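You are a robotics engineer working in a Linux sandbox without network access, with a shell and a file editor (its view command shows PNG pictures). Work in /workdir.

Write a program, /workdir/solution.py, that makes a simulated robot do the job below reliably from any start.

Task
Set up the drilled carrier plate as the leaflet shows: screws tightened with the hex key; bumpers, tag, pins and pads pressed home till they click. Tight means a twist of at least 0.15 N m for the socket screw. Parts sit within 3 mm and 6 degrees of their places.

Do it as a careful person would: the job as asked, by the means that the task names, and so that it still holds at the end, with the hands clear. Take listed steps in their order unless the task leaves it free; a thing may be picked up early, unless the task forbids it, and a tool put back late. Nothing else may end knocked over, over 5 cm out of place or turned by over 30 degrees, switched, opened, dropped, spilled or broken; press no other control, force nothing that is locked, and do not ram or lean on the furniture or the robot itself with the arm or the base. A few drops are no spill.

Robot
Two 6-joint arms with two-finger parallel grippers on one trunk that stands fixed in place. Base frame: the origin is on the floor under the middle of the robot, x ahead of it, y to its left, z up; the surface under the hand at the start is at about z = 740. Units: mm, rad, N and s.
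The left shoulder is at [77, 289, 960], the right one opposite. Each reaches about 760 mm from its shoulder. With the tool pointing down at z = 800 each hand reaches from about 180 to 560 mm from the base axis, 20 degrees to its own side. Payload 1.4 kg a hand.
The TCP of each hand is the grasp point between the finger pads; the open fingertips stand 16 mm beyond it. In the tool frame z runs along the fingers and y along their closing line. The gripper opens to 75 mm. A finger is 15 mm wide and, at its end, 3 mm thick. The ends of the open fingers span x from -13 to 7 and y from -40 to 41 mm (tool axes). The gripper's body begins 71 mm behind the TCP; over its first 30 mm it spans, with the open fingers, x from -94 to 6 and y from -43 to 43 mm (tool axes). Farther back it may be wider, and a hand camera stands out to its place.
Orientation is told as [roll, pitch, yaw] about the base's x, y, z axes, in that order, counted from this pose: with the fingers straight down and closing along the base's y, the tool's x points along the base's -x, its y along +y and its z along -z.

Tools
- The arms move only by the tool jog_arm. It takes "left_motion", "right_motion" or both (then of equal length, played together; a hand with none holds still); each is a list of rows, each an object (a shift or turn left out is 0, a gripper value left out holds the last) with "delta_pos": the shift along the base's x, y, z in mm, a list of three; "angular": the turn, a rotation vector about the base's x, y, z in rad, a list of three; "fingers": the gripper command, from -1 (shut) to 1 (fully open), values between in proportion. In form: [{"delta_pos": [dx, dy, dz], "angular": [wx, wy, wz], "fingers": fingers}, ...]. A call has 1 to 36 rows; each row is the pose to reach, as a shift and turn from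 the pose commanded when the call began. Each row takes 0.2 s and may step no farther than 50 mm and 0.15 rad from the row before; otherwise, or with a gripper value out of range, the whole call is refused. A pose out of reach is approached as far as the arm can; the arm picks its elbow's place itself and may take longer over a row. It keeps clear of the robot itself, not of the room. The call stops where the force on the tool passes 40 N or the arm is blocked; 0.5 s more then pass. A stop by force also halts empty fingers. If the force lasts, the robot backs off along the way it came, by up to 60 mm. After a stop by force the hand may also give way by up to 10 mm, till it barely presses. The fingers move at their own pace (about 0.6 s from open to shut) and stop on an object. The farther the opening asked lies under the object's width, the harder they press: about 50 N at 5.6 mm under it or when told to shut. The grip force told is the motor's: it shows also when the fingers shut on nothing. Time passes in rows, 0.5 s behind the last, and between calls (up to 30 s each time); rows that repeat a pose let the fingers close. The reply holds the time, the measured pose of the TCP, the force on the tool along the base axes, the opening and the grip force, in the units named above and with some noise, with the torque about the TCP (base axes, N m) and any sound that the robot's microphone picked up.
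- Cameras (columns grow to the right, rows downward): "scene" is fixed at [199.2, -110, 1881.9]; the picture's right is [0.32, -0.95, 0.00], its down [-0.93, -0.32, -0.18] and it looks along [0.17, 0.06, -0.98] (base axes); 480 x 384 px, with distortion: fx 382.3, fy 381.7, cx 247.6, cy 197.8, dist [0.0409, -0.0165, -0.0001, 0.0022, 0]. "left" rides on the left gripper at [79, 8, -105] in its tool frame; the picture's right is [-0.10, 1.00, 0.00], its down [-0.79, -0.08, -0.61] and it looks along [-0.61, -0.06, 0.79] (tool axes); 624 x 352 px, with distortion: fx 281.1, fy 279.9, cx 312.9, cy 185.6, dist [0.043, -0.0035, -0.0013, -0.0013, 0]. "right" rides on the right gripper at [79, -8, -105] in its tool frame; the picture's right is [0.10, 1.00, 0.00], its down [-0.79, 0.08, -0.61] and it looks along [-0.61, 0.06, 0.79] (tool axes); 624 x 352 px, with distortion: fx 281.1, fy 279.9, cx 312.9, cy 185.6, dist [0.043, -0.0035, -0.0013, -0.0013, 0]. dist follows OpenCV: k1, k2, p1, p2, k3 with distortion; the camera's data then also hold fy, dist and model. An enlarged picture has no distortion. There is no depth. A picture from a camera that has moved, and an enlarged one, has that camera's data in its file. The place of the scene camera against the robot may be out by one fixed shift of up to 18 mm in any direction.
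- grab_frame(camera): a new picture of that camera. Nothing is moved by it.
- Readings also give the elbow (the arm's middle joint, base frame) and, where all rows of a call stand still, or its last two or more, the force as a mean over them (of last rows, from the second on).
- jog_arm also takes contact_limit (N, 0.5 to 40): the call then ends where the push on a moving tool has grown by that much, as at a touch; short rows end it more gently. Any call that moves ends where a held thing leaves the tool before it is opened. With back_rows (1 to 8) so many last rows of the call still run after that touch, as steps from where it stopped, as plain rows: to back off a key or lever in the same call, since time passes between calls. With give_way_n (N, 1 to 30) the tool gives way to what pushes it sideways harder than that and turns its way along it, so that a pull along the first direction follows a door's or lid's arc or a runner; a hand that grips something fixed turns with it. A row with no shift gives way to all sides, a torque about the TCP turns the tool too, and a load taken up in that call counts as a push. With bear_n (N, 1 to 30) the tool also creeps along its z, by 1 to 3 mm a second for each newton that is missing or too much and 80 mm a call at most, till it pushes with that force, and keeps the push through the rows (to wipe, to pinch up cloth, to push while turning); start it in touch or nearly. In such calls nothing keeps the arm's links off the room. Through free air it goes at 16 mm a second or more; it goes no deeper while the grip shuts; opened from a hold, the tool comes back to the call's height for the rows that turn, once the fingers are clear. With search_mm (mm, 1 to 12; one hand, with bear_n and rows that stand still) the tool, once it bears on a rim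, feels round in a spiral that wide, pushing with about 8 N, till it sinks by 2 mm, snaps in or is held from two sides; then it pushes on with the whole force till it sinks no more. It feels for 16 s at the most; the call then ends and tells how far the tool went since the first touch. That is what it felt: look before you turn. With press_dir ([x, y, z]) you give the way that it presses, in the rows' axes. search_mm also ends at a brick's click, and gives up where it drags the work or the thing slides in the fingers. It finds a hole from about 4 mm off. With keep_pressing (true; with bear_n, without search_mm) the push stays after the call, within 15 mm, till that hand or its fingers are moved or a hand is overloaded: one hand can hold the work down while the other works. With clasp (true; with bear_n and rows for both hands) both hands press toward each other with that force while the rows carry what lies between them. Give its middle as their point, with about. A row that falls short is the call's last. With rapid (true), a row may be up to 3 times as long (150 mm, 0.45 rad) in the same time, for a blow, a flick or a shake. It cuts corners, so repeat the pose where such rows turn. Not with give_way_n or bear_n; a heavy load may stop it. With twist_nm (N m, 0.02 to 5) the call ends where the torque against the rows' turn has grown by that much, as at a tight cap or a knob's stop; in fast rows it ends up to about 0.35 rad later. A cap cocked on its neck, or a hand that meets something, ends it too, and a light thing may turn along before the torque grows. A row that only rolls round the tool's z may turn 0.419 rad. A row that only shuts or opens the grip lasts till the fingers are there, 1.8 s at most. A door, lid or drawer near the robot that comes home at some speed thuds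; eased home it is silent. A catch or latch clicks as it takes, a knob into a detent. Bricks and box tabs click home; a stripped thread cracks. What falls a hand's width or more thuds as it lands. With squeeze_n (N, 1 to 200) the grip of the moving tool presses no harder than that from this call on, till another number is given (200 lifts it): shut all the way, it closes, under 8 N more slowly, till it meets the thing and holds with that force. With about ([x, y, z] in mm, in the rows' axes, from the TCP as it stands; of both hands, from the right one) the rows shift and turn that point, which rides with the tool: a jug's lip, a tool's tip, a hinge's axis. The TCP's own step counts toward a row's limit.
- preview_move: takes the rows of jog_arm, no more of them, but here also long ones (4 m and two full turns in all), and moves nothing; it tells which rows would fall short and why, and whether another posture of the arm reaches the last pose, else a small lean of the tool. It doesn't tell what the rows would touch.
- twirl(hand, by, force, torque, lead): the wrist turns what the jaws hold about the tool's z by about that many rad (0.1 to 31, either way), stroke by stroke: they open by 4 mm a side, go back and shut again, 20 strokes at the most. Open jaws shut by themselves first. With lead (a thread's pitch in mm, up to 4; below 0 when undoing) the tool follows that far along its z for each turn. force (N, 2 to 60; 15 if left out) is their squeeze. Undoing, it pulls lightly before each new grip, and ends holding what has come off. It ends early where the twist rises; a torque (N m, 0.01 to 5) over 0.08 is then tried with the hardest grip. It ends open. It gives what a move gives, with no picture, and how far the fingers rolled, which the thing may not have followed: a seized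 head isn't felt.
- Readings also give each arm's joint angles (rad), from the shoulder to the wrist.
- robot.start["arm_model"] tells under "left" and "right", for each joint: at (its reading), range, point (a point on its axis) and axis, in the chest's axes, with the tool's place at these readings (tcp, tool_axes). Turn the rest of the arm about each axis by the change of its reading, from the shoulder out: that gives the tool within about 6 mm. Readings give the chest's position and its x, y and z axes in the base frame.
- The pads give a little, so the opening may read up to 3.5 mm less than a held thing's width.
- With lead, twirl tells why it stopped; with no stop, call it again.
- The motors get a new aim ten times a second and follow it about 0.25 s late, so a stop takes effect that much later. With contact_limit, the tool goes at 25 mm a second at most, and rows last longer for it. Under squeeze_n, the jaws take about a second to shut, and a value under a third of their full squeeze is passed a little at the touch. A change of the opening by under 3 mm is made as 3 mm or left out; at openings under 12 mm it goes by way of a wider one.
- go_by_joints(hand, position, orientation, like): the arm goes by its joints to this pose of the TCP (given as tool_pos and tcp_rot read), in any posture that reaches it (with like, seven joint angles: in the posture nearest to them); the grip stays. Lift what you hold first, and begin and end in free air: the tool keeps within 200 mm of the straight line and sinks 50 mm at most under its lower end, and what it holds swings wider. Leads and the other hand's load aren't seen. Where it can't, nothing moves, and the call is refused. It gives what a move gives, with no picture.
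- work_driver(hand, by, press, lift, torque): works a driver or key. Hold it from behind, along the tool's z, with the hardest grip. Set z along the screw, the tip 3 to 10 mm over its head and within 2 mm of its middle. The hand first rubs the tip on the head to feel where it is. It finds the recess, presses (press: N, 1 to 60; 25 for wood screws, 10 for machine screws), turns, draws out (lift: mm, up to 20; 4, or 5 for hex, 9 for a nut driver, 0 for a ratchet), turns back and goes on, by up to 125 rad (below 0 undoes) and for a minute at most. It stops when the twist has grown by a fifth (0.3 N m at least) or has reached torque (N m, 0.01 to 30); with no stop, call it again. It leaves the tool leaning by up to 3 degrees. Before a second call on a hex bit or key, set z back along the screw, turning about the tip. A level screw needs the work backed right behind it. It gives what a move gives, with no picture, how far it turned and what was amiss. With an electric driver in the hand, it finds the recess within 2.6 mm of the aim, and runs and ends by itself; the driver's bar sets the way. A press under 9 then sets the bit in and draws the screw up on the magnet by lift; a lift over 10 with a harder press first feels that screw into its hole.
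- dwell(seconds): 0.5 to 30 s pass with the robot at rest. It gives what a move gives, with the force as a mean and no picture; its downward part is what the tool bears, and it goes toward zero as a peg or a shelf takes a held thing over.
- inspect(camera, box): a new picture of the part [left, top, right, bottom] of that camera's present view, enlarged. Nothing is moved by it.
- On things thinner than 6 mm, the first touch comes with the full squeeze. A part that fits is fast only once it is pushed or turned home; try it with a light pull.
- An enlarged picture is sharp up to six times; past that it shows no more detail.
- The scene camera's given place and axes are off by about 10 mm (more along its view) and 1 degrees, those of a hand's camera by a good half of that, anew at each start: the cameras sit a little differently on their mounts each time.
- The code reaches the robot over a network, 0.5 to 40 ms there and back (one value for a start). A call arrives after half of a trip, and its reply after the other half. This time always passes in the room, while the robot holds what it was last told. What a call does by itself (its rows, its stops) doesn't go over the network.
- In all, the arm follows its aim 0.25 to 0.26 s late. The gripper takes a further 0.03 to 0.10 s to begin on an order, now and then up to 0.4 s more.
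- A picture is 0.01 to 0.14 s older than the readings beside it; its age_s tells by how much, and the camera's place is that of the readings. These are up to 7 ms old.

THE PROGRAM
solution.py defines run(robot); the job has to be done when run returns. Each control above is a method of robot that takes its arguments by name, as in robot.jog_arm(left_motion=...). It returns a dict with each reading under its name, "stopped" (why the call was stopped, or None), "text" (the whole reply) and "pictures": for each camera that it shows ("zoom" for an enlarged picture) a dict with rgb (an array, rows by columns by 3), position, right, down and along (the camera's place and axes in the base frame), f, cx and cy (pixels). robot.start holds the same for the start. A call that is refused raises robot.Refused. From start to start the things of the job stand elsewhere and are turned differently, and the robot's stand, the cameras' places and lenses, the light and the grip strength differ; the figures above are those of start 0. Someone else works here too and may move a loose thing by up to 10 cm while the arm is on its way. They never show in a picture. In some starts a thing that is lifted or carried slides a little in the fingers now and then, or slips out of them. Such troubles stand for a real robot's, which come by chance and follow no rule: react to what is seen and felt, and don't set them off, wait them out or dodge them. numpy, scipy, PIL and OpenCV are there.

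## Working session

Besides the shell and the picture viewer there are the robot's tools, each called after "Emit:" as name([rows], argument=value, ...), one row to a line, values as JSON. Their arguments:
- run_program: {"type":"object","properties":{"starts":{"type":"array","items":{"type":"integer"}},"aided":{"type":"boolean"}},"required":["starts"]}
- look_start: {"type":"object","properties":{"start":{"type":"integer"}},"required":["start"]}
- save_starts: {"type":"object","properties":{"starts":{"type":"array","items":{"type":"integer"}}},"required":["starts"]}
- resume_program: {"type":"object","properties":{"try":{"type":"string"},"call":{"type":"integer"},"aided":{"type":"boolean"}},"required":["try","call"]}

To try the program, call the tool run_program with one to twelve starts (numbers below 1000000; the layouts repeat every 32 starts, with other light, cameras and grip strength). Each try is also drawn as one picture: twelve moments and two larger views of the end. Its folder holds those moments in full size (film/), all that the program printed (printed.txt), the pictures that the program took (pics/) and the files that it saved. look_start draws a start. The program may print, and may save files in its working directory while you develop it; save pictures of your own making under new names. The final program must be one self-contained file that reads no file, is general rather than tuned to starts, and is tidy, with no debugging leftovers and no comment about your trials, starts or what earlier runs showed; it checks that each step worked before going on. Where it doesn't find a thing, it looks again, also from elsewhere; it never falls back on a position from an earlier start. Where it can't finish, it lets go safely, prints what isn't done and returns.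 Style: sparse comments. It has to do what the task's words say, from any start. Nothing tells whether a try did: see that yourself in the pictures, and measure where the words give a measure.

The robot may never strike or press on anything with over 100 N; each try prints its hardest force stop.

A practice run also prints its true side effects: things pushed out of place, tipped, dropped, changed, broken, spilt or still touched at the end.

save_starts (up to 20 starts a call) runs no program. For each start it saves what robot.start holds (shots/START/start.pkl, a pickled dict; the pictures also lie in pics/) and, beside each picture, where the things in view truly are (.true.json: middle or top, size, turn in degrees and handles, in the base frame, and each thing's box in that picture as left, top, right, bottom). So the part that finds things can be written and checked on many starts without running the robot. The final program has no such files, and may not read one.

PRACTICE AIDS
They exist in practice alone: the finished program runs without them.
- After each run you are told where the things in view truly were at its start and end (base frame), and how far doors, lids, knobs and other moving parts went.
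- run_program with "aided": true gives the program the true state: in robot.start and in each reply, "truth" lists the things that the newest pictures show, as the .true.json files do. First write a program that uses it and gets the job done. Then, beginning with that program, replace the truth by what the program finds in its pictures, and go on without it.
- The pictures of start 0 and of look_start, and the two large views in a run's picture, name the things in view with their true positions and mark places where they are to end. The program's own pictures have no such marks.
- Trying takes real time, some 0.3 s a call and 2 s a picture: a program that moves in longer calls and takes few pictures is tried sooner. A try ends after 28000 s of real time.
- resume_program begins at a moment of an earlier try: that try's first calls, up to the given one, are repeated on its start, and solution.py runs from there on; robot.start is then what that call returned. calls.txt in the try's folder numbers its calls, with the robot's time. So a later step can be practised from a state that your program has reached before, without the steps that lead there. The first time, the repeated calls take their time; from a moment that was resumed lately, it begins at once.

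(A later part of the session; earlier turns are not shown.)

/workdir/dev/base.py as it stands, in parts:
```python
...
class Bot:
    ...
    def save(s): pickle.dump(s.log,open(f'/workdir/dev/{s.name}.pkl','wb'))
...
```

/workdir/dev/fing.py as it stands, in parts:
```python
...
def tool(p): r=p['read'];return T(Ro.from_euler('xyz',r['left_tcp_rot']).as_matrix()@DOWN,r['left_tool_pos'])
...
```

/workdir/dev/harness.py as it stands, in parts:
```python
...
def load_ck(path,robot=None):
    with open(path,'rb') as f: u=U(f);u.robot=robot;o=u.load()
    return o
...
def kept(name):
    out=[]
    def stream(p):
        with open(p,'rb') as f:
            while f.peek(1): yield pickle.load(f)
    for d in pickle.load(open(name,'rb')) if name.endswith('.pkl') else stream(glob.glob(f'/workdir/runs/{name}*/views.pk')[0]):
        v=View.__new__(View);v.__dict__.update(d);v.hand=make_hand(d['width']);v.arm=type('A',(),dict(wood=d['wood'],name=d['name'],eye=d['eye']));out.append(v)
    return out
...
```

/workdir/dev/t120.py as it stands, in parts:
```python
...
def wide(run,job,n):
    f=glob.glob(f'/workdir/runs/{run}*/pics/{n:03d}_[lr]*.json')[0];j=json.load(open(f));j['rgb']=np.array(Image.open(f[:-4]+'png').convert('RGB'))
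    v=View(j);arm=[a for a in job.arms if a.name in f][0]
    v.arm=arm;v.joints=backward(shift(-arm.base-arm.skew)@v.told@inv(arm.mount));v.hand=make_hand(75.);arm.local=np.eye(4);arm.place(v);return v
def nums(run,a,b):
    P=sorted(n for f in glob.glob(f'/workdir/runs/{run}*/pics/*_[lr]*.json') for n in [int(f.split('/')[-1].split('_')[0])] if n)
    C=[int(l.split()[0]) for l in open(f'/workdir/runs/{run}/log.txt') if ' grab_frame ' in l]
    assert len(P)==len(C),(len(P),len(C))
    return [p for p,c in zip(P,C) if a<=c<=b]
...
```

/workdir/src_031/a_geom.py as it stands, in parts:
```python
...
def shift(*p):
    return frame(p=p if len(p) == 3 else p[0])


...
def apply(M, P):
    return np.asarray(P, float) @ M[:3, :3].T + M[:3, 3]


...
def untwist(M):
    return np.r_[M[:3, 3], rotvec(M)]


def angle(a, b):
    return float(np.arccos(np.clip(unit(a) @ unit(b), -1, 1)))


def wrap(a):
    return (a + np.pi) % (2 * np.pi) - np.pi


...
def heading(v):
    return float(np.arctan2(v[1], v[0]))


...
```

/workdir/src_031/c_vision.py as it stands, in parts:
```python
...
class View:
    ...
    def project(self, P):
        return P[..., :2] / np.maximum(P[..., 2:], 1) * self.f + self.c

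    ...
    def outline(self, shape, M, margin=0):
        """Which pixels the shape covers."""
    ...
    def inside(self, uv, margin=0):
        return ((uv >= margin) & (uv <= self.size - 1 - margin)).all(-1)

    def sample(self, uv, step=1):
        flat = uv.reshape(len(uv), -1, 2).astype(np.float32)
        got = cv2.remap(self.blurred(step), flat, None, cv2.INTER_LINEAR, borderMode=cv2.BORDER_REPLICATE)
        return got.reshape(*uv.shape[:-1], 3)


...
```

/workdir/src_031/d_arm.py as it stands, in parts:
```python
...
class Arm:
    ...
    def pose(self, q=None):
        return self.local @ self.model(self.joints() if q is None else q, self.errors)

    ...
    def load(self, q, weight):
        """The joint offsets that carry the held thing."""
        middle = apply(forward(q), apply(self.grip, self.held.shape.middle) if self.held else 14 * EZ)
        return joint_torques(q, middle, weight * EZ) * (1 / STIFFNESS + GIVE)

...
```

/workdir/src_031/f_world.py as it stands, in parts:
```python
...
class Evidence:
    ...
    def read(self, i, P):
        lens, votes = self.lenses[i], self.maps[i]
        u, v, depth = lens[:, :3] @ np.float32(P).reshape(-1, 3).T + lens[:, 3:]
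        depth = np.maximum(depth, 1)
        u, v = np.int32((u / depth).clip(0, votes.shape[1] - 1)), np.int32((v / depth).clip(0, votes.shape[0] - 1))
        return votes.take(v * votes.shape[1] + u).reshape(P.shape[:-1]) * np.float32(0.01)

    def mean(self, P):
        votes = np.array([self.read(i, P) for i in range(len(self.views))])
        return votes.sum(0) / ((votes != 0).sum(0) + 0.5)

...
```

```bash
cd /workdir; cat src/h_moves.py | sed -n 1,97p; sed -n 150,340p src/d_arm.py; cat dev/ky.py | head -30
```

```text
# ---------------------------------------------------------------- moving about and looking round

# Rings of viewpoints round an arm's base: radius, height, outward tilt and bearings.
SWEEPS = (((290, 950, -0.23, (0.5, 0.05, -0.4, -0.85)), (430, 950, 0.12, (-0.8, -0.4, 0, 0.4))),
          ((300, 935, -0.15, (0, -0.3, -0.6, -0.9)), (370, 990, 0.2, (-0.75, -0.5, -0.25))),
          ((360, 925, -0.05, (-0.3, -0.55, -0.8)), (310, 930, 0.1, (-0.7, -0.4, -0.1))))


def parked(arm):
    return arm.solve(arm.aimed(285, 1005, 0.6 * np.sign(arm.base[1]), 0.13))


def is_parked(arm):
    return abs(arm.goal - parked(arm)).max() < 0.1


def perch(arm, room, cloud, M, extra):
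    """Poses that lead up from M until the hand is clear of everything, and then so many steps up and inward."""
    path = [M]
    while len(path) < 40:
        clear = room.lack(M[None], cloud, 3)[0] <= 0
        if clear and not extra:
            break
        extra -= clear
        inward = unit((arm.base - M[:3, 3]) * (1, 1, 0))
        for pull in range(8 * (clear or len(path) > 8), 60, 4):
            up = shift(10 * EZ + pull * inward) @ M
            if arm.slack(up) > 0.08 and room.lack(up[None], cloud)[0] <= max(0, room.lack(M[None], cloud)[0]):
                break
        else:
            break
        M = up
        path.append(M)
    return path


def hand_distance(tools, cloud, other):
    """How near the cloud comes, in any of these tool poses, to the other hand and what it holds."""
    P = np.vstack([apply(inv(other.pose()) @ M, cloud[0][::3]) for M in tools])
    least = other.hand().distance(P * other.mirror).min()
    return min(least, other.held.shape.distance(apply(inv(other.grip), P)).min()) if other.held else least


def free_path(arm, room, cloud, start, end, other=None):
    """Joint angles for a way between two poses that keeps clear of the room, and of the other hand if given."""
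    def clear(a, b):
        poses = np.array([arm.pose(q) for q in np.linspace(a, b, int(abs(a - b).max() / 0.05) + 3)])
        lack = room.lack(poses, cloud, 3)
        return lack.max() <= max(-8, lack[0], lack[-1]) and (not other or hand_distance(poses, cloud, other) >= apart)

    apart = other and min(25, 0.7 * hand_distance([start, end], cloud, other))
    for extra in (0,) if other else (2, 5, 9, 14):
        up, down = ([arm.solve(M) for M in perch(arm, room, cloud, pose, extra)] for pose in (start, end))
        middle = arm.solve(arm.aimed(300, 1000, (up[-1][0] + down[-1][0]) / 2, 0.1, (up[-1][5] + down[-1][5]) / -2))
        if clear(up[-1], down[-1]):
            return up[1:] + down[::-1]
        if extra > 2 and clear(up[-1], middle) and clear(middle, down[-1]):
            return up[1:] + [middle] + down[::-1]
    rng = np.random.default_rng(0)
    for spread in np.linspace(0.1, 0.6, 80):
        middle = np.where(rng.random(6) < 0.5, up[-1], down[-1]) + spread * rng.standard_normal(6) * (0.6, 0.5, 0.5, 1, 1, 1)
        if joint_slack(middle) > 0.1 and clear(up[-1], middle) and clear(middle, down[-1]):
            return up[1:] + [middle] + down[::-1]
    raise Trouble('there is no free way for the arm')


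class Worker:
    """Both arms, and what they know of the bench."""

    def __init__(self, robot):
        self.link = Link(robot)
        self.arms = [Arm(self.link, name) for name in BASES]
        self.world, self.rng = None, np.random.default_rng(0)

    def other(self, arm):
        return self.arms[arm is self.arms[0]]

    def travel(self, arm, M, width=None, alone=True):
        other = self.other(arm)
        if alone:
            self.park(other)
        arm.local = np.eye(4) if gap(arm.pose(arm.goal), M)[0] > 120 else arm.local
        cloud = hand_cloud(arm, max(arm.width(), width or 0), True)
        path = free_path(arm, Room(self.world, arm.held, other.held), cloud, arm.pose(arm.goal), M, None if is_parked(other) else other)
        arm.follow(path, width=width, wait=4, step=35 if arm.held else 42, rest=2)

    def park(self, arm):
        if not is_parked(arm):
            self.travel(arm, arm.pose(parked(arm)), alone=False)

    def swing(self, arm, q, width=None):
        """Go straight to joint angles high over the bench; falling short of them does no harm."""
        with contextlib.suppress(Stopped):
            arm.follow([q], rest=2, step=45, width=width)


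    def slack(self, M):
        """How far the joints are from their limits, and the arm from the robot's body, in these poses."""
        q = self.rough(M)
        return np.minimum(joint_slack(q), 2 * (MOST_INWARD + self.mirror[1] * q[..., 0]))

    def solve(self, M):
        q = rough = self.rough(M)
        for _ in range(2):
            q = rough - np.r_[0, (SAG + self.errors[6:10]) * gravity_torques(q), 0]
        return q

    def aimed(self, radius, z, bearing, tilt, roll=0.0):
        return frame(rz(bearing) @ ry(-tilt) @ rz(roll) @ DOWN, self.base * (1, 1, 0) + rz(bearing) @ (radius, 0, z))

    def play(self, joints, width=None, wait=0, **options):
        for start in range(0, len(joints), 36):
            poses = [shift(self.base) @ forward(q) for q in joints[start:start + 36]]
            rows = [{'delta_pos': (M[:3, 3] - self.sent[:3, 3]).tolist(),
                     'angular': rotvec(M[:3, :3] @ self.sent[:3, :3].T).tolist()} for M in poses]
            if width is not None:
                rows[min(wait, len(rows) - 1)]['fingers'] = float(np.clip(width / 37.5 - 1, -1, 1))
            reply = self.link.call('jog_arm', **{self.name + '_motion': rows}, **options)
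            short = re.search(r'out of reach.*?row (\d+)', reply['text'])
            done = joints[start:start + (int(short[1]) if short else 36)]
            self.rebase(done[-1])
            for q in done:
                self.links = np.where(abs(q - self.command) > 0.02, q, self.links)
            self.track(self.reading())
            if reply['stopped']:
                self.rebase(self.motors)
            if reply['stopped'] or short:
                self.goal, self.adrift = self.motors, True
                raise Stopped(reply['stopped'] or 'the arm fell short')

    def rebase(self, command):
        """Take these joint angles to be the ones that the robot is commanded to."""
        self.command, self.sent = command, shift(self.base) @ forward(command)

    def glide(self, path, step=35.0, turn=0.12, rest=1, width=None, **options):
        """Command the joints along a path, easing in and out."""
        path = np.array([self.command, *np.clip(path, JOINT_LOW + 0.015, JOINT_HIGH - 0.015)])
        fine = np.vstack([path[:1]] + [np.linspace(a, b, int(abs(b - a).max() / 0.1) + 2)[1:] for a, b in zip(path, path[1:])])
        poses = [forward(q) for q in fine]
        cost = [max(d / step, a / turn, abs(j).max() / (1.5 * turn), 1e-6)
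                for (d, a), j in zip(map(gap, poses, poses[1:]), np.diff(fine, axis=0))]
        along = np.r_[0, np.cumsum(cost)]
        pace = np.ones(1)
        while pace.sum() < along[-1]:
            count = np.arange(len(pace) + 1)
            pace = np.minimum(1, 0.4 * (1 + np.minimum(count, count[::-1])))
        marks = np.cumsum(pace) / pace.sum() * along[-1]
        rows = np.stack([np.interp(marks, along, column) for column in fine.T], 1)
        self.play([*rows, *[rows[-1]] * rest], width, **options)

    def load(self, q, weight):
        """The joint offsets that carry the held thing."""
        middle = apply(forward(q), apply(self.grip, self.held.shape.middle) if self.held else 14 * EZ)
        return joint_torques(q, middle, weight * EZ) * (1 / STIFFNESS + GIVE)

    def follow(self, path, learn=0.3, press=0.0, **options):
        """Go along a path of joint angles, making up for load and friction; part of the miss is learnt for the next move."""
        rows, start, weight = [], self.joints(), self.held.kind.weight if self.held else 0
        self.drift = self.drift * np.exp(-norm(path[-1] - start) / 0.5)
        for before, q in zip([start, *path], path):
            self.side = np.clip(self.side + (q - before) / 0.002, -1, 1)
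            rows.append(q + self.drift + self.side * FRICTION_LAG + self.load(q, weight - press))
        self.glide(rows, **options)
        self.goal = path[-1]
        note('land', self, start, learn, options)
        miss = np.clip(self.goal - self.joints(), -0.06, 0.06)
        if learn and (self.adrift or norm(self.goal - start) > 0.3 and gap(forward(self.goal), forward(self.joints()))[0] > 8):
            self.rebase(self.command - 0.9 * miss)
            self.adrift = False
        else:
            self.drift = self.drift + learn * np.clip(miss, -0.04, 0.04)

    def line(self, M, step=20.0, **options):
        start = self.pose(self.goal)
        distance, turn = gap(start, M)
        count = int(max(distance / 10, turn / 0.06)) + 1
        path = [self.solve(between(start, M, (i + 1) / count)) for i in range(count)]
        if joint_slack(np.array(path)).min() < -0.03:
            raise Trouble('a straight move leaves the reach of the arm')
        self.follow(path, step=step, **options)

    def settle(self, M, tolerance=0.5, point=(0, 0, 0), tries=6):
        """Trim the command until this point of the tool stands where pose M puts it."""
        if joint_slack(self.solve(M)) < -0.03:
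            raise Trouble('a pose is beyond the reach of the arm')
        for _ in range(tries):
            miss = (apply(self.pose(), point) - apply(M, point)) * (1, 1, 0.6)
            if norm(miss) < tolerance and gap(self.pose(), M)[1] < 0.012 * max(1, 2 * tolerance):
                break
            self.follow([self.solve(M)], 0.4, step=10)

    def off_body(self, q):
        """How far the camera and the fingers are from the robot's own platform at these joint angles."""
        P = apply(shift(self.base) @ forward(q), np.array([(88, 10, -118), (0, 40, 5), (0, -40, 5)]) * self.mirror)
        return norm(np.maximum(P[:, ::2] - (150, 850), 0), axis=1).min() - 24

    def bear(self, M, force, point):
        """Aim at pose M and add the joint offsets that make this point of the tool push with the force."""
        self.goal = self.solve(M)
        push = joint_torques(self.goal, apply(forward(self.goal), point), force) * (1 / STIFFNESS + GIVE)
        push *= min(1, MOST_LAG / max(abs(push).max(), 1e-9))
        push *= next((s for s in np.linspace(1, 0.1, 19) if self.off_body(self.goal + self.drift + s * push) > 9), 0.1)
        self.side = np.clip(self.side + (self.goal + push - self.joints()) / 0.002, -1, 1)
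        self.glide([self.goal + self.drift + self.side * FRICTION_LAG + push], step=15, turn=0.08, rest=2)

    def fingers(self, width, squeeze=200):
        self.play([self.command], width, squeeze_n=squeeze)

    def look(self, points=None, least=104):
        """A picture, enlarged to the given points of the room if any."""
        if points is None:
            view = View(self.link.call('grab_frame', camera=self.name)['pictures'][self.name])
        else:
            seen = apply(inv(self.pose() @ self.eye), points)
            seen = np.c_[(seen[:, :2] / np.maximum(seen[:, 2:], 10)).clip(-1.3, 1.3), np.ones(len(seen))]
            uv = cv2.projectPoints(seen, np.zeros(3), np.zeros(3), *self.first.lens)[0][:, 0].clip(0, self.first.size)
            size = self.first.size * min(1, max(least / self.first.size[0], (np.ptp(uv, axis=0) / self.first.size).max()))
            corner = ((uv.min(0) + uv.max(0) - size) / 2).clip(0, self.first.size - size)
            view = View(self.link.call('inspect', camera=self.name, box=[int(v) for v in (*corner, *(corner + size))])['pictures']['zoom'])
        self.track(shift(-self.skew) @ view.told @ inv(self.mount))
        view.joints, view.motors, view.reading, view.arm, view.hand = self.joints(), self.motors, self.reading(), self, self.hand()
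        self.place(view)
        return view

    def place(self, view):
        view.tool = self.pose(view.joints)
        view.pose = view.tool @ self.eye

    def find_fingers(self):
        """Measure where the camera sits on the gripper, from the fingers in its picture."""
        self.link.call('dwell', seconds=0.5)
        view, hand = self.look(), self.hand()
        self.mount = inv(self.reading()) @ view.told
        rough = max((fit(hand, shift(self.mount[:3, 2] * d), [(view, self.mount)], [5, 5, 5, 0.01, 0.01, 0.01], self.mount)
                     for d in (-12, 0, 12)), key=lambda f: f.score)
        if rough.score < 0.65:
            return False
        self.eye = inv(rough.pose) @ self.mount
        shots = [(self.look(apply(self.pose(), box(-5, 5, y - 8, y + 8, -28, 22))), self.mount) for y in (-40, 40)]
        fine = fit(hand, rough.pose, shots + [(view, self.mount)], [1.5, 1.5, 1.5, 0.008, 0.008, 0.008], search=False)
        self.eye = inv(fine.pose) @ self.mount
        return fine.score > 0.62

    def match_readings(self, views):
        """The poses told with the pictures and with the readings differ by a fixed shift; measure it."""
        A = np.vstack([np.c_[np.eye(3), view.reading[:3, :3]] for view in views] + [0.1 * np.eye(3, 6)])
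        x = np.linalg.lstsq(A, np.concatenate([(view.told - view.reading)[:3, 3] for view in views] + [np.zeros(3)]), rcond=None)[0]
        self.skew, self.mount = x[:3], frame(self.mount[:3, :3], x[3:])
        for view in views:
            view.joints = view.joints + backward(shift(-self.base - self.skew) @ view.told @ inv(self.mount)) - view.motors
            self.place(view)

    def viewing(self, spot, R, distance, ray=(0, -0.25, 1)):
        """The tool pose of orientation R from which the camera sees the spot along this ray."""
        camera = frame(R) @ self.eye
        return frame(R, spot - camera[:3, 3] - distance * camera[:3, :3] @ unit(ray))

    def add_sighting(self, view, found, pivot):
        doubt = 3 * found.cov + np.diag(np.square([0.4, 0.4, 0.4, 0.003, 0.003, 0.003]))
        self.sightings.append((view.joints, gravity_torques(view.joints), inv(view.pose) @ found.pose @ pivot, inv(pivot),
                               np.linalg.inv(np.linalg.cholesky(doubt))))

    def misfit(self, errors, plate):
        misses = []
        for q, torques, seen, pivot, weight in self.sightings:
            D = pivot @ inv(plate) @ self.model(q, errors, torques) @ self.eye @ seen
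            miss = weight @ np.r_[D[:3, 3], (D - D.T)[(2, 0, 1), (1, 2, 0)] / 2]
            misses.append(miss / (1 + miss @ miss / 30) ** 0.25 if len(self.sightings) > 3 else miss)
        return np.concatenate(misses + [errors / ERROR_DOUBT])


def calibrate(arms, plate, fixed=False):
    """Fit the arms' reading errors, and unless fixed the plate's place, to all sightings of the plate."""
    count = len(ERROR_DOUBT)

    def moved(x):
        return plate if fixed else plate @ frame(rz(x[-1]), (x[-3], x[-2], 0))

    def misfit(x):
        return np.concatenate([arm.misfit(x[i * count:(i + 1) * count], moved(x)) for i, arm in enumerate(arms)] + [x[-3:] / 50])

    scale = np.r_[np.tile(ERROR_DOUBT, len(arms)), 10, 10, 0.03]
    x = least_squares(misfit, np.r_[np.concatenate([arm.errors for arm in arms]), 0, 0, 0], x_scale=scale, max_nfev=5).x
    for i, arm in enumerate(arms):
        arm.errors, arm.local = x[i * count:(i + 1) * count], np.eye(4)
    return moved(x)
import sys,re,glob
"ky.py RUN_start [maxlines]: key stage, one line per peck"
L=open(glob.glob(f'/workdir/runs/{sys.argv[1]}*/log.txt')[0]).read().replace('np.float64','').split('\n')
nums=lambda l:[float(x) for x in re.findall(r'-?\d+\.?\d*',l)]
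f=lambda x:','.join(f'{v:.1f}' for v in x);o='';on=False;v='';t=''
for i,l in enumerate(L):
    x=nums(l);m=re.match(r'\d+ jog_arm ([\d.]+)',l)
    if m: t=m[1]
    if l.startswith('key '): on=True
    if l.startswith('===== tag'): break
    if not on: continue
    if l.startswith('[v'): v=l[2:].split()[0]
    if l.startswith(('key ','tighten','=====','trouble','closed','examine','held up','lowered')): o+=f'\n{l[:90]} v{v} t{t} L{i+1}'
    if l.startswith('socket'): o+=f'\n socket {x[0]:.2f} {x[1]:.0f} v{v}'
    if l.startswith('slid'): o+=' SLID'
    if l.startswith('tip'): o+=f' (tip {x[2]:.2f} {f(x[3:5])})'
    if l.startswith('plate') and x[0]<.5: o+=f' p{x[0]:.2f}/{x[1]:.0f}'
    if l.startswith('touch'): o+=f'\n  t{f(x)}'
    if l.startswith('wiggled'): o+=f' w{f(x)}'
    if l.startswith('peck'): o+=f' -> {f(x[4:6])} v{v}'
    if l.startswith('turn '): o+=f' [{x[0]:.0f} z{x[3]:.1f} {x[9]:.2f}]'
    if l.startswith('out'): o+=f' out t{t}'
print('\n'.join(o.split('\n')[:int((sys.argv[2:]or[999])[0])]))
```

```bash
cd /workdir/dev; cat show.py; sed -n 1,200p harness.py | head -120
```

```text
from harness import *
"show.py RUN_start idx... [RUN_start idx...] [xSCALE] [gGAMMA] [cCOLS] [raw]"
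opt=lambda c,d:next((float(a[1:]) for a in sys.argv[1:] if a[0]==c and a[1:2].isdigit()),d)
ims=[];groups=[]
for a in sys.argv[1:]:
    if '_start' in a: groups.append((a,[]))
    elif not(a[0] in 'xgc' and a[1:2].isdigit()) and a!='raw': groups[-1][1].append(a)
for run,sel in groups:
    for i,v in enumerate(kept(run)):
        if sel and str(i) not in sel and v.info[0] not in sel and v.info[1] not in sel: continue
        items=[(KINDS[v.info[1]].shape,v.info[2])] if v.info[1] in KINDS and 'raw' not in sys.argv else []
        im=np.ascontiguousarray((255*(v.rgb/255.)**opt('g',.7)).astype('u1'))
        im=draw(v,v.pose,items,1,[(v.hand,v.tool,.5)],im=im);cv2.putText(im,f'{run[9:]}:{i} {v.info[0]}',(5,20),0,.6,(255,255,0));ims.append(im)
sheet(ims,int(opt('c',4 if len(ims)>9 else 3 if len(ims)>4 else 2)),opt('x',.6 if len(ims)>9 else .8))
import lib,io
from lib import *
KINDS={k.name:k for k in (LEAFLET,TRAY,RACK,BLOCK,KEY,*PARTS,Kind('plate','steel',1,PLATE))}
class P(pickle.Pickler):
    def persistent_id(s,o):
        if isinstance(o,Kind) and o.name in KINDS: return ('k',o.name)
        if isinstance(o,Shape):
            for k in KINDS.values():
                if o is k.shape: return ('s',k.name)
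        if isinstance(o,Spy): return ('r','')
class U(pickle.Unpickler):
    def persistent_load(s,i): return KINDS[i[1]] if i[0]=='k' else KINDS[i[1]].shape if i[0]=='s' else s.robot
class Abort(BaseException): pass
LIMIT=[1e9]
class Spy:
    def __init__(s,robot): s.robot,s.start,s.Refused,s.n,s.log=robot,robot.start,robot.Refused,0,open('log.txt','w');NOTEFILE[0]=s.log;s.t=0
    def __getattr__(s,name):
        def f(**a):
            if s.t>LIMIT[0]: raise Abort()
            t0=time.time();r=getattr(s.robot,name)(**a);s.n+=1;s.t=r.get('t',s.t)
            extra=r['text'] if name not in('jog_arm','inspect','grab_frame') or r.get('stopped') or any(w in r['text'].lower() for w in('click','thud','crack','heard','sound','short')) else ''
            extra=' | '.join(l for l in extra.split('\n') if not l.startswith(('left_','right_','chest','t:')) and 'joints allow a turn' not in l)
            if r.get('stopped'): print('STOPTEXT',r['text'],file=s.log)
            print(s.n,name,r.get('t'),f'w{time.time()-t0:.1f} c{time.process_time():.0f}',{k:(len(v) if 'motion' in k else v) for k,v in a.items()},extra[:400],file=s.log,flush=True);return r
        return f
def startno(): return int(os.getcwd().split('start')[-1].split('_')[0])
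def checkpoint(job,tag=''):
    spy=job.link.robot;os.makedirs('/workdir/dev/ck',exist_ok=True)
    job.link.reply={k:v for k,v in job.link.reply.items() if k not in('pictures','truth')}
    with open(f"/workdir/dev/ck/{startno()}_{job.link.reply['t']:.1f}.pkl",'wb') as f: P(f).dump((job,spy.n))
    print(f"CK {tag} call {spy.n} t {job.link.reply['t']:.1f} cpu {time.process_time():.0f}",file=spy.log,flush=True)
def load_ck(path,robot=None):
    with open(path,'rb') as f: u=U(f);u.robot=robot;o=u.load()
    return o
def restore(robot):
    spy=Spy(robot)
    if robot.start['t']==0: return None,spy
    c=min(glob.glob(f'/workdir/dev/ck/{startno()}_*.pkl'),key=lambda p:(round(abs(float(p.split('_')[-1][:-4])-robot.start['t']),1),-os.path.getmtime(p)))
    job,spy.n=load_ck(c,spy);[a.__dict__.setdefault(k,np.zeros(6)) for a in job.arms for k in ('drift','side')];print('resumed',os.path.basename(c),'at',robot.start['t']);job.link.reply=robot.start if 'left_tool_pos' in robot.start else job.link.reply
    return job,spy
def keep(views,name):
    pickle.dump([{k:v for k,v in w.__dict__.items() if k not in('arm','hand','tones')}|dict(name=w.arm.name,eye=w.arm.eye,wood=w.arm.wood,width=2*w.hand.hulls[0][0,1]) for w in views],open(name,'wb'))
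def kept(name):
    out=[]
    def stream(p):
        with open(p,'rb') as f:
            while f.peek(1): yield pickle.load(f)
    for d in pickle.load(open(name,'rb')) if name.endswith('.pkl') else stream(glob.glob(f'/workdir/runs/{name}*/views.pk')[0]):
        v=View.__new__(View);v.__dict__.update(d);v.hand=make_hand(d['width']);v.arm=type('A',(),dict(wood=d['wood'],name=d['name'],eye=d['eye']));out.append(v)
    return out
def check_world(W,n):
    G=inv(gauge(W.plate));msg=[]
    for t in truth(n):
        k=TRUE[t['name']];c=[(norm(apply(G,x.middle())-t['centre']),i,x) for i,x in enumerate(W.all(k))]
        if not c or min(c)[0]>8: msg.append(f"MISS {k.name} {t['centre']} {min(c)[0] if c else 0:.0f}");continue
        e,_,x=min(c);tilt=np.degrees(angle(x.pose[:3,2],EZ))
        if abs(tilt-t['tilt'])>9: msg.append(f"tilt {k.name} {tilt:.0f}/{t['tilt']}")
        elif k is GUIDE and abs(wrap(heading((G@x.pose)[:3,0])-np.radians(t['yaw'])))>.15: msg.append(f"yaw {np.degrees(heading((G@x.pose)[:3,0])):.0f}/{t['yaw']}")
    return msg+[f'count {k.name} {len(W.all(k))}' for k in (LEAFLET,TRAY,RACK,BLOCK,KEY,*PARTS) if len(W.all(k))!=k.count]
```

```bash
cd /workdir/dev; export OMP_NUM_THREADS=1 OPENBLAS_NUM_THREADS=1; cat > t130.py <<'E'
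from harness import *
for d in sorted(glob.glob('/workdir/runs/03[01]_start*')):
    run=os.path.basename(d);V=kept(run)
    I=[i for i,v in enumerate(V) if v.info[0]=='examine' and v.info[1]=='hex key'][:2]
    if len(I)<2: continue
    a,b=V[I[0]],V[I[1]]
    A,B=a.info[2],b.info[2]
    H=A@shift(0,0,91)
    tip=apply(inv(H)@b.tool,(0,0,16));yaw=np.degrees(wrap(2*(heading((inv(H)@b.tool)[:3,1])-np.pi/2))/2)
    D=untwist(inv(H)@B@shift(0,0,91))*(1,1,1,57,57,57)
    print(run[4:],I,'tip',tip.round(1),'yaw',round(yaw,1),'lean',round(np.degrees(angle(b.tool[:3,2],-EZ))),'moved',D.round(1))
E
python t130.py
```

```text
start129 [63, 64] tip [-6.2 -0.3 -3.6] yaw -0.2 lean 53 moved [-0.5  0.6  0.8  0.1 -0.   0.4]
start131 [64, 65] tip [-4.8  0.9  0.4] yaw -0.1 lean 45 moved [-0.1 -0.2  0.5  0.  -0.1 -0.6]
start133 [88, 89] tip [-4.5  0.9 -0.5] yaw -0.0 lean 39 moved [-0.3  0.5  0.   0.1 -0.1 -0.2]
start135 [102, 103] tip [-4.6 -1.6  0.6] yaw -0.0 lean 45 moved [-1.  -1.3  1.   0.2 -0.  -0.1]
start137 [64, 65] tip [-3.3 -0.1 12.3] yaw 0.2 lean 18 moved [-1.9  1.8 -1.3 -1.4 -0.1  0.5]
start138 [76, 77] tip [1.8 0.1 6.4] yaw 0.4 lean 9 moved [ 0.5 -1.2 -1.3  0.8 -0.3 -0.5]
start139 [77, 78] tip [12.5 -0.1 14.3] yaw -0.1 lean 48 moved [ 0.2 -0.4  1.5  3.1 -0.  -1.6]
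start143 [75, 76] tip [ 3.2 -0.4  1.3] yaw -0.0 lean 39 moved [ 0.7  0.5 -0.  -0.   0.1 -0.1]
start144 [93, 94] tip [ 5.4  1.5 -0. ] yaw 0.2 lean 45 moved [ 1.   0.2  1.4 -0.4  0.  -0.9]
start148 [82, 83] tip [0.7 0.8 9.2] yaw 0.1 lean 18 moved [-0.   0.  -0.6 -0.1  0.1  0.1]
start152 [101, 102] tip [ 5.7 -0.3  0.7] yaw 0.2 lean 45 moved [ 5.3  0.5  0.3 -0.2  0.4  0.4]
start154 [66, 67] tip [3.3 0.1 1.6] yaw 0.1 lean 39 moved [ 1.1 -0.1  0.1  0.1  0.  -0.2]
start160 [72, 73] tip [-3.5 -1.   4.4] yaw -0.0 lean 33 moved [-0.5  0.1  0.4 -0.   0.  -0.3]
start162 [65, 66] tip [-4.8 -0.9  1.3] yaw -0.1 lean 39 moved [-1.3  0.3  0.6  0.1 -0.1 -0.5]
start166 [66, 67] tip [-0.9  0.5  6.7] yaw -0.1 lean 17 moved [-0.3  0.5 -1.4 -0.1  0.2 -0.3]
start168 [81, 82] tip [ 5.4 -0.2  0.8] yaw -0.1 lean 45 moved [ 0.3  0.2  0.4 -0.1  0.  -0.3]
start172 [106, 107] tip [-4.5  1.6  2.2] yaw -0.4 lean 39 moved [-1.3  0.4 -0.3  0.  -0.1 -0.3]
start173 [67, 68] tip [ 4.1 -1.6  2.3] yaw -0.1 lean 39 moved [ 1.2 -0.2  0.1  0.2  0.1 -0.4]
start177 [79, 80] tip [-3.  -0.9  2. ] yaw 0.2 lean 39 moved [-1.2 -0.1  0.7  0.2 -0.1 -0.1]
start178 [74, 75] tip [-0.9 -0.8 10.9] yaw 0.2 lean 18 moved [-0.3  0.3  0.2  0.1 -0.1 -0.2]
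start179 [62, 63] tip [-1.4  1.2  6. ] yaw 0.2 lean 17 moved [ 0.2 -0.1 -1.1 -0.1  0.1  0. ]
start182 [112, 113] tip [-10.2  -0.8  13.2] yaw -0.2 lean 41 moved [-4.   1.5 -1.2 -1.6 -0.1  3.5]
start183 [70, 71] tip [-12.2   1.2  14.2] yaw -0.2 lean 48 moved [ 0.  -2.6  0.4  2.8 -0.   0.3]
start185 [70, 71] tip [-1.4  1.2  7.6] yaw 0.2 lean 26 moved [-0.9 -0.1 -1.7  0.1  0.  -0.1]
```

```bash
cd /workdir; python - <<'E'
import json,glob
for f in sorted(glob.glob('shots/*/pics/*scene*.true.json'))[:2]:
    T=json.load(open(f))
    T=T if isinstance(T,list) else T.get('things',T)
    for t in T: print({k:v for k,v in t.items() if k not in('box',)})
    break
E
cd dev; grep -n "bumper" ../runs/031_start160/log.txt | head -40 | cut -c1-160; python show.py 031_start160 121 122 123 124 x0.9 c2
```

```text
{'name': 'tall rest post', 'centre': [414.0, 237.0, 776.0], 'size': [20.0, 20.0, 73.0], 'yaw': -124.0, 'tilt': 0, 'foot_top_z': [740.0, 813.0]}
{'name': 'tall rest post', 'centre': [291.0, 165.0, 776.0], 'size': [20.0, 20.0, 73.0], 'yaw': 169.0, 'tilt': 0, 'foot_top_z': [740.0, 813.0]}
{'name': 'short rest post', 'centre': [289.0, 355.0, 766.0], 'size': [20.0, 20.0, 53.0], 'yaw': 116.0, 'tilt': 0, 'foot_top_z': [740.0, 793.0]}
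{'name': 'short rest post', 'centre': [275.0, 302.0, 766.0], 'size': [20.0, 20.0, 53.0], 'yaw': -35.0, 'tilt': 0, 'foot_top_z': [740.0, 793.0]}
{'name': 'end guide', 'centre': [464.0, -449.0, 749.0], 'size': [42.0, 50.0, 18.0], 'yaw': -19.0, 'tilt': 0, 'foot_top_z': [740.0, 758.0]}
{'name': 'end guide', 'centre': [655.0, -388.0, 749.0], 'size': [42.0, 50.0, 18.0], 'yaw': 153.0, 'tilt': 0, 'foot_top_z': [740.0, 758.0]}
{'name': 'rest pad', 'centre': [597.0, -49.0, 747.0], 'size': [24.0, 24.0, 15.0], 'yaw': 4.0, 'tilt': 0, 'foot_top_z': [740.0, 755.0]}
{'name': 'rest pad', 'centre': [496.0, -141.0, 747.0], 'size': [24.0, 24.0, 15.0], 'yaw': 92.0, 'tilt': 0, 'foot_top_z': [740.0, 755.0]}
{'name': 'rest pad', 'centre': [340.0, -182.0, 755.0], 'size': [24.0, 24.0, 15.0], 'yaw': 68.0, 'tilt': 0, 'foot_top_z': [748.0, 763.0]}
{'name': 'rest pad', 'centre': [280.0, -227.0, 747.0], 'size': [24.0, 24.0, 15.0], 'yaw': -113.0, 'tilt': 0, 'foot_top_z': [740.0, 755.0]}
{'name': 'thin locating pin', 'centre': [407.0, 338.0, 792.0], 'size': [20.0, 20.0, 90.0], 'yaw': -89.0, 'tilt': 0, 'foot_top_z': [747.0, 837.0]}
{'name': 'thick locating pin', 'centre': [350.0, 500.0, 752.0], 'size': [24.0, 24.0, 90.0], 'yaw': 113.0, 'tilt': 90, 'foot_top_z': [740.0, 764.0]}
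{'name': 'round data tag', 'centre': [442.0, 457.0, 751.0], 'size': [28.0, 28.0, 23.0], 'yaw': 156.0, 'tilt': 0, 'foot_top_z': [740.0, 763.0]}
{'name': 'corner bumper', 'centre': [413.0, -359.0, 757.0], 'size': [28.0, 28.0, 18.0], 'yaw': 11.0, 'tilt': 0, 'foot_top_z': [748.0, 766.0]}
{'name': 'corner bumper', 'centre': [498.0, -195.0, 749.0], 'size': [28.0, 28.0, 18.0], 'yaw': 140.0, 'tilt': 0, 'foot_top_z': [740.0, 758.0]}
{'name': 'corner bumper', 'centre': [572.0, -209.0, 749.0], 'size': [28.0, 28.0, 18.0], 'yaw': -111.0, 'tilt': 0, 'foot_top_z': [740.0, 758.0]}
991:===== corner 4 bumper [('right', False, 28, 0)] lean 0.0 0.08 t 927.3
996:examine bumper 0.84 0.92 112 [ 1.38 -0.33  1.26] [-0.18  0.16]
1000:examine bumper 0.83 0.92 94 [0.05 0.16 0.72] [-0.04  0.12]
1008:held bumper 0.56 91 [-1.68  2.48  1.11  0.24 -0.63 -0.02]
1010:===== corner 4 bumper [] lean 0.69 0.0 t 946.0
1015:held bumper 0.7 68 [ 0.78 -2.26  6.68  0.26  1.48  0.1 ]
1021:held bumper 0.69 68 [ 0.05 -0.02 -0.05 -0.16 -0.06 -0.04]
1035:===== corner 4 bumper [] lean 0.86 0.0 t 968.1
1040:held bumper 0.72 67 [ 0.01  0.01  0.05 -0.02 -0.44 -0.  ]
1048:held bumper 0.73 66 [ 0.02 -0.03  0.03 -0.01 -0.22 -0.  ]
1123:===== corner 3 bumper [('left', False, 28, 0)] lean 0.0 0.08 t 1100.7
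1127:examine bumper 0.67 0.81 112 [-5.39  2.51 -1.18] [-0.15 -0.02]
1131:examine bumper 0.62 0.81 112 [-0.53 -0.6  -0.29] [-0.2  -0.06]
1137:examine bumper 0.58 0.81 112 [ 0.28 -0.88  0.52] [ 0.37 -0.09]
1143:examine bumper 0.58 0.81 112 [ 0.4  -0.48  0.57] [ 0.38 -0.16]
1149:examine bumper 0.59 0.81 112 [-0.64 -1.03  0.21] [ 0.27 -0.18]
1153:trouble the bumper is not where it was
1163:search [277.43 -92.49 750.  ] ['pad'] [('bumper', array([278.22, -90.96, 749.  ]), np.float64(0.7171471906594229)), ('pad', array([ 382.63, -100.47,  752. 
1225:===== corner 3 bumper [('left', False, 28, 0)] lean 0.0 0.08 t 1292.5
1229:examine bumper 0.53 0.87 112 [-2.71 -2.04  0.71] [ 0.09 -0.02]
1233:examine bumper 0.5 0.87 112 [-0.97 -1.08 -0.03] [ 0.09 -0.01]
1239:examine bumper 0.68 0.92 112 [-1.27 -0.32 -0.97] [-0.2  -0.02]
1245:examine bumper 0.68 0.92 112 [ 0.45 -0.35 -0.48] [-0.18 -0.05]
1251:examine bumper 0.67 0.92 112 [ 0.39 -0.31 -0.4 ] [-0.28 -0.08]
1255:trouble the bumper is not where it was
1265:search [274.1  -95.06 750.  ] ['pad'] [('pad', array([ 378.68, -108.8 ,  752.  ]), np.float64(0.6930002487103949)), ('bumper', array([273.63, -93.52, 749. 
1327:===== corner 3 bumper [('left', False, 28, 0)] lean 0.0 0.11 t 1481.8
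1331:examine bumper 0.69 0.92 112 [ 0.5  -1.44 -1.35] [-0.18 -0.03]
1335:examine bumper 0.7 0.92 112 [-1.57 -0.57 -0.01] [-0.15  0.02]
1341:examine bumper 0.69 0.92 112 [-0.38  0.06 -0.15] [-0.14 -0.04]
1347:examine bumper 0.69 0.92 112 [-0.28  0.02 -0.12] [-0.14 -0.02]
1353:examine bumper 0.68 0.92 112 [-0.04 -0.01  0.26] [-0.15 -0.01]
1357:trouble the bumper is not where it was
1367:search [271.86 -95.45 750.  ] ['pad'] [('pad', array([ 386.08, -106.27,  752.01]), np.float64(0.8758920847288563)), ('bumper', array([272.75, -93.12, 748.9
1417:===== corner 3 bumper [('left', False, 28, 0)] lean 0.0 0.11 t 1641.5
1421:examine bumper 0.71 0.92 112 [ 0.53 -1.48 -1.62] [-0.2  -0.02]
1425:examine bumper 0.69 0.92 112 [-0.23 -0.68  0.01] [-0.16 -0.03]
1431:examine bumper 0.7 0.92 112 [-0.51  0.05 -0.15] [-0.17 -0.02]
1437:examine bumper 0.66 0.92 112 [-0.15 -0.09  0.09] [-0.15 -0.02]
1443:examine bumper 0.69 0.92 112 [-0.3  -0.01 -0.03] [-0.17 -0.05]
```

View /workdir/v/a.png

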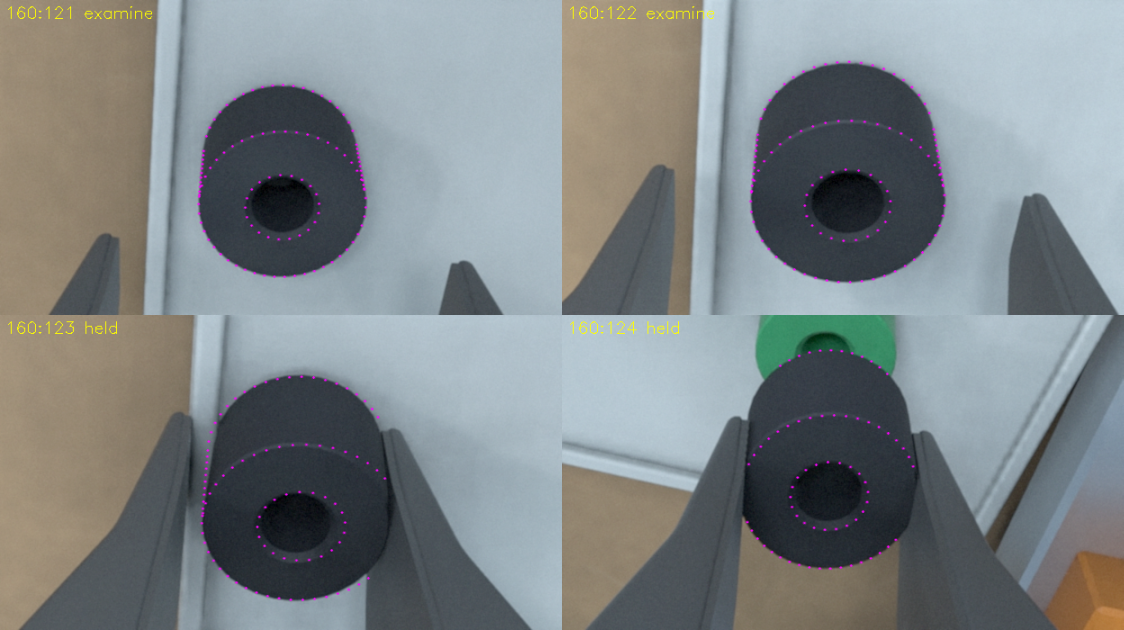

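```bash
cd /workdir/dev; export OMP_NUM_THREADS=1 OPENBLAS_NUM_THREADS=1; cat t120.py | head -40; ls ck | grep "^16[02]_" | head; grep -n "def add_block" -A22 ../src/b_shapes.py; grep -n "def hides" -A16 ../src/b_shapes.py
```

```text
from harness import *
import json
from PIL import Image
def wide(run,job,n):
    f=glob.glob(f'/workdir/runs/{run}*/pics/{n:03d}_[lr]*.json')[0];j=json.load(open(f));j['rgb']=np.array(Image.open(f[:-4]+'png').convert('RGB'))
    v=View(j);arm=[a for a in job.arms if a.name in f][0]
    v.arm=arm;v.joints=backward(shift(-arm.base-arm.skew)@v.told@inv(arm.mount));v.hand=make_hand(75.);arm.local=np.eye(4);arm.place(v);return v
def nums(run,a,b):
    P=sorted(n for f in glob.glob(f'/workdir/runs/{run}*/pics/*_[lr]*.json') for n in [int(f.split('/')[-1].split('_')[0])] if n)
    C=[int(l.split()[0]) for l in open(f'/workdir/runs/{run}/log.txt') if ' grab_frame ' in l]
    assert len(P)==len(C),(len(P),len(C))
    return [p for p,c in zip(P,C) if a<=c<=b]
out=[]
for run,ck,a,b in eval(sys.argv[1]):
    job,_=load_ck(f'ck/{ck}.pkl');W=job.world
    N=nums(run,a,b)[:int(sys.argv[2])];views=[wide(run,job,n) for n in N]
    W.things=[t for t in W.things if t.kind is not KEY];t0=time.time();d=W.detect(views,[KEY])
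    print(run,N,f'{time.time()-t0:.1f}s',[(t.middle().round(),round(np.degrees(angle(t.pose[:3,2],EZ))),round(t.fill,2),round(t.edges,2),t.sure) for t in W.all(KEY)+d])
    for t in (W.all(KEY)+d)[:1]:
        for v in views[:4]:
            im=v.rgb.copy();uv=v.project(apply(inv(v.pose),t.middle()));r=int(80*v.f[0]/norm(v.pose[:3,3]-t.middle()))
            im=cv2.resize(cv2.getRectSubPix(im,(2*r,2*r),tuple(uv)),(280,280),interpolation=cv2.INTER_CUBIC);im=np.uint8(255*(im/255.)**.7)
            for p in v.project(apply(inv(v.pose),apply(t.pose,np.vstack([np.outer(np.arange(0,92,4),EZ),np.outer(np.arange(-36,37,4),EY)+91*EZ])))): cv2.circle(im,tuple(np.int32((p-uv)*140/r+140).tolist()),1,(0,255,0),-1)
            out.append(im)
    while len(out)%4: out.append(np.zeros((280,280,3),np.uint8))
Image.fromarray(np.vstack([np.hstack(out[i:i+4]) for i in range(0,len(out),4)])).save('/workdir/v/a.png')
160_1805.1.pkl
160_188.2.pkl
160_2167.7.pkl
160_2208.0.pkl
160_244.0.pkl
160_299.3.pkl
160_361.8.pkl
160_423.8.pkl
160_894.9.pkl
160_927.3.pkl
57:    def add_block(self, points, gap=2.0):
58-        self.add_solid(points)
59-        points, faces = self.hulls[-1], self.solids[-1]
60-        on = abs(points @ faces[:, :3].T + faces[:, 3]) < 0.05
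61-        for i in range(len(faces)):
62-            for j in range(i):
63-                ends = points[on[:, i] & on[:, j]]
64-                if len(ends) == 2 and norm(ends[0] - ends[1]) > 3:
65-                    self.add_line(*ends, faces[i, :3], faces[j, :3], gap)
66-        return self
67-
68-    def add_rounded(self, half, r, middle):
69-        """A block whose edges are rounded with radius r."""
70-        x, y, z = np.array(half) - r
71-        self.cores.append((Shape().add_block(box(-x, x, -y, y, -z, z) + middle, 1.5), r))
72-        return self.add_solid(np.vstack([box(-x, x, -y, y, -z, z) for x, y, z in half - 0.7 * r * (1 - np.eye(3))]) + middle)
73-
74-    def add_lathe(self, profile, x=0.0, y=0.0):
75-        """A turned solid; the profile runs as (radius, z) from bottom to top."""
76-        pts = np.array([(0, profile[0][1]), *profile, (0, profile[-1][1])], float)
77-        faces = unit(np.diff(pts, axis=0)[:, ::-1] * (1, -1))
78-        for i in range(1, len(pts) - 1):
79-            (r0, z0), (r1, z1) = pts[i], pts[i + 1]
121:    def hides(self, eye, P, grow):
122-        """Which points are hidden from the eye by this shape, grown by so much."""
123-        d = P - eye
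124-        t = np.clip((self.middle - eye) @ d.T / (d * d).sum(1), 0, 1)
125-        near = np.flatnonzero(norm(eye + t[:, None] * d - self.middle, axis=1) < self.radius + 2 * abs(grow))
126-        hidden = np.zeros(len(P), bool)
127-        if len(near):
128-            for eq in self.solids:
129-                slope = d[near] @ eq[:, :3].T
130-                cross = (grow - eq[:, :3] @ eye - eq[:, 3]) / np.where(abs(slope) < 1e-9, 1e-9, slope)
131-                enter = np.where(slope < -1e-9, cross, 0).max(1)
132-                leave = np.where(slope >= -1e-9, cross, 1).min(1)
133-                hidden[near] |= (enter > 0.12) & (enter < np.minimum(leave, 1))
134-        return hidden
135-
136-    def distance(self, P):
137-        return np.min([(P @ eq[:, :3].T + eq[:, 3]).max(-1) for eq in self.solids], axis=0)
```

```bash
cd /workdir/dev; export OMP_NUM_THREADS=1 OPENBLAS_NUM_THREADS=1; cat > t131.py <<'E'
from harness import *
import json
from PIL import Image
exec(open('t120.py').read().split('out=[]')[0])
run,ck='031_start160','160_188.2'
job,n=load_ck(f'ck/{ck}.pkl');W=job.world;T=W.all(TRAY)[0]
views=[wide(run,job,k) for k in nums(run,0,n)]
V=[v for v in kept(run) if v.info[0]=='examine' and v.info[1]=='bumper'][:2]
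rows=[]
for side,(axis,sg,half,other) in enumerate([(0,1,70.7,100),(0,-1,70.7,100),(1,1,120.5,55),(1,-1,120.5,55)]):
  for v in views+V:
    eye=apply(inv(T.pose),v.pose[:3,3])
    s=np.arange(-25,25,.1);al=np.linspace(-other,other,41)
    P=np.zeros((41,len(s),3));P[...,axis]=sg*(half+s);P[...,1-axis]=al[:,None];P[...,2]=9
    Q=apply(inv(v.pose)@T.pose,P);uv=v.project(Q);ok=v.inside(uv[:,200:300],2).all(1)&(Q[:,250,2]>10)
    if ok.any(): ok[ok]=~v.outline(v.hand,v.tool,2)[tuple(np.int32(uv[ok,250]).T[::-1])]
    d=norm(Q[ok,250],axis=1).mean() if ok.any() else 999
    if ok.sum()<8 or d>380: continue
    prof=np.median(v.sample(uv[ok]),axis=0)
    slope=(sg*eye[axis]-half)/(eye[2]-9)
    rows.append((side,slope,d,prof))
rows.sort(key=lambda r:r[:2])
im=np.vstack([np.repeat(np.repeat(r[3][None],22,0),2,1) for r in rows]).astype('u1');im=np.ascontiguousarray(im)
for i,r in enumerate(rows): cv2.putText(im,f'{r[0]} {r[1]:.2f} d{r[2]:.0f}',(3,22*i+16),0,.5,(255,0,0))
for x in range(0,1000,100): im[::4,x]=(0,255,0)
Image.fromarray(im).save('/workdir/v/a.png');print(im.shape)
E
python t131.py
```

```text
(440, 1000, 3)
```

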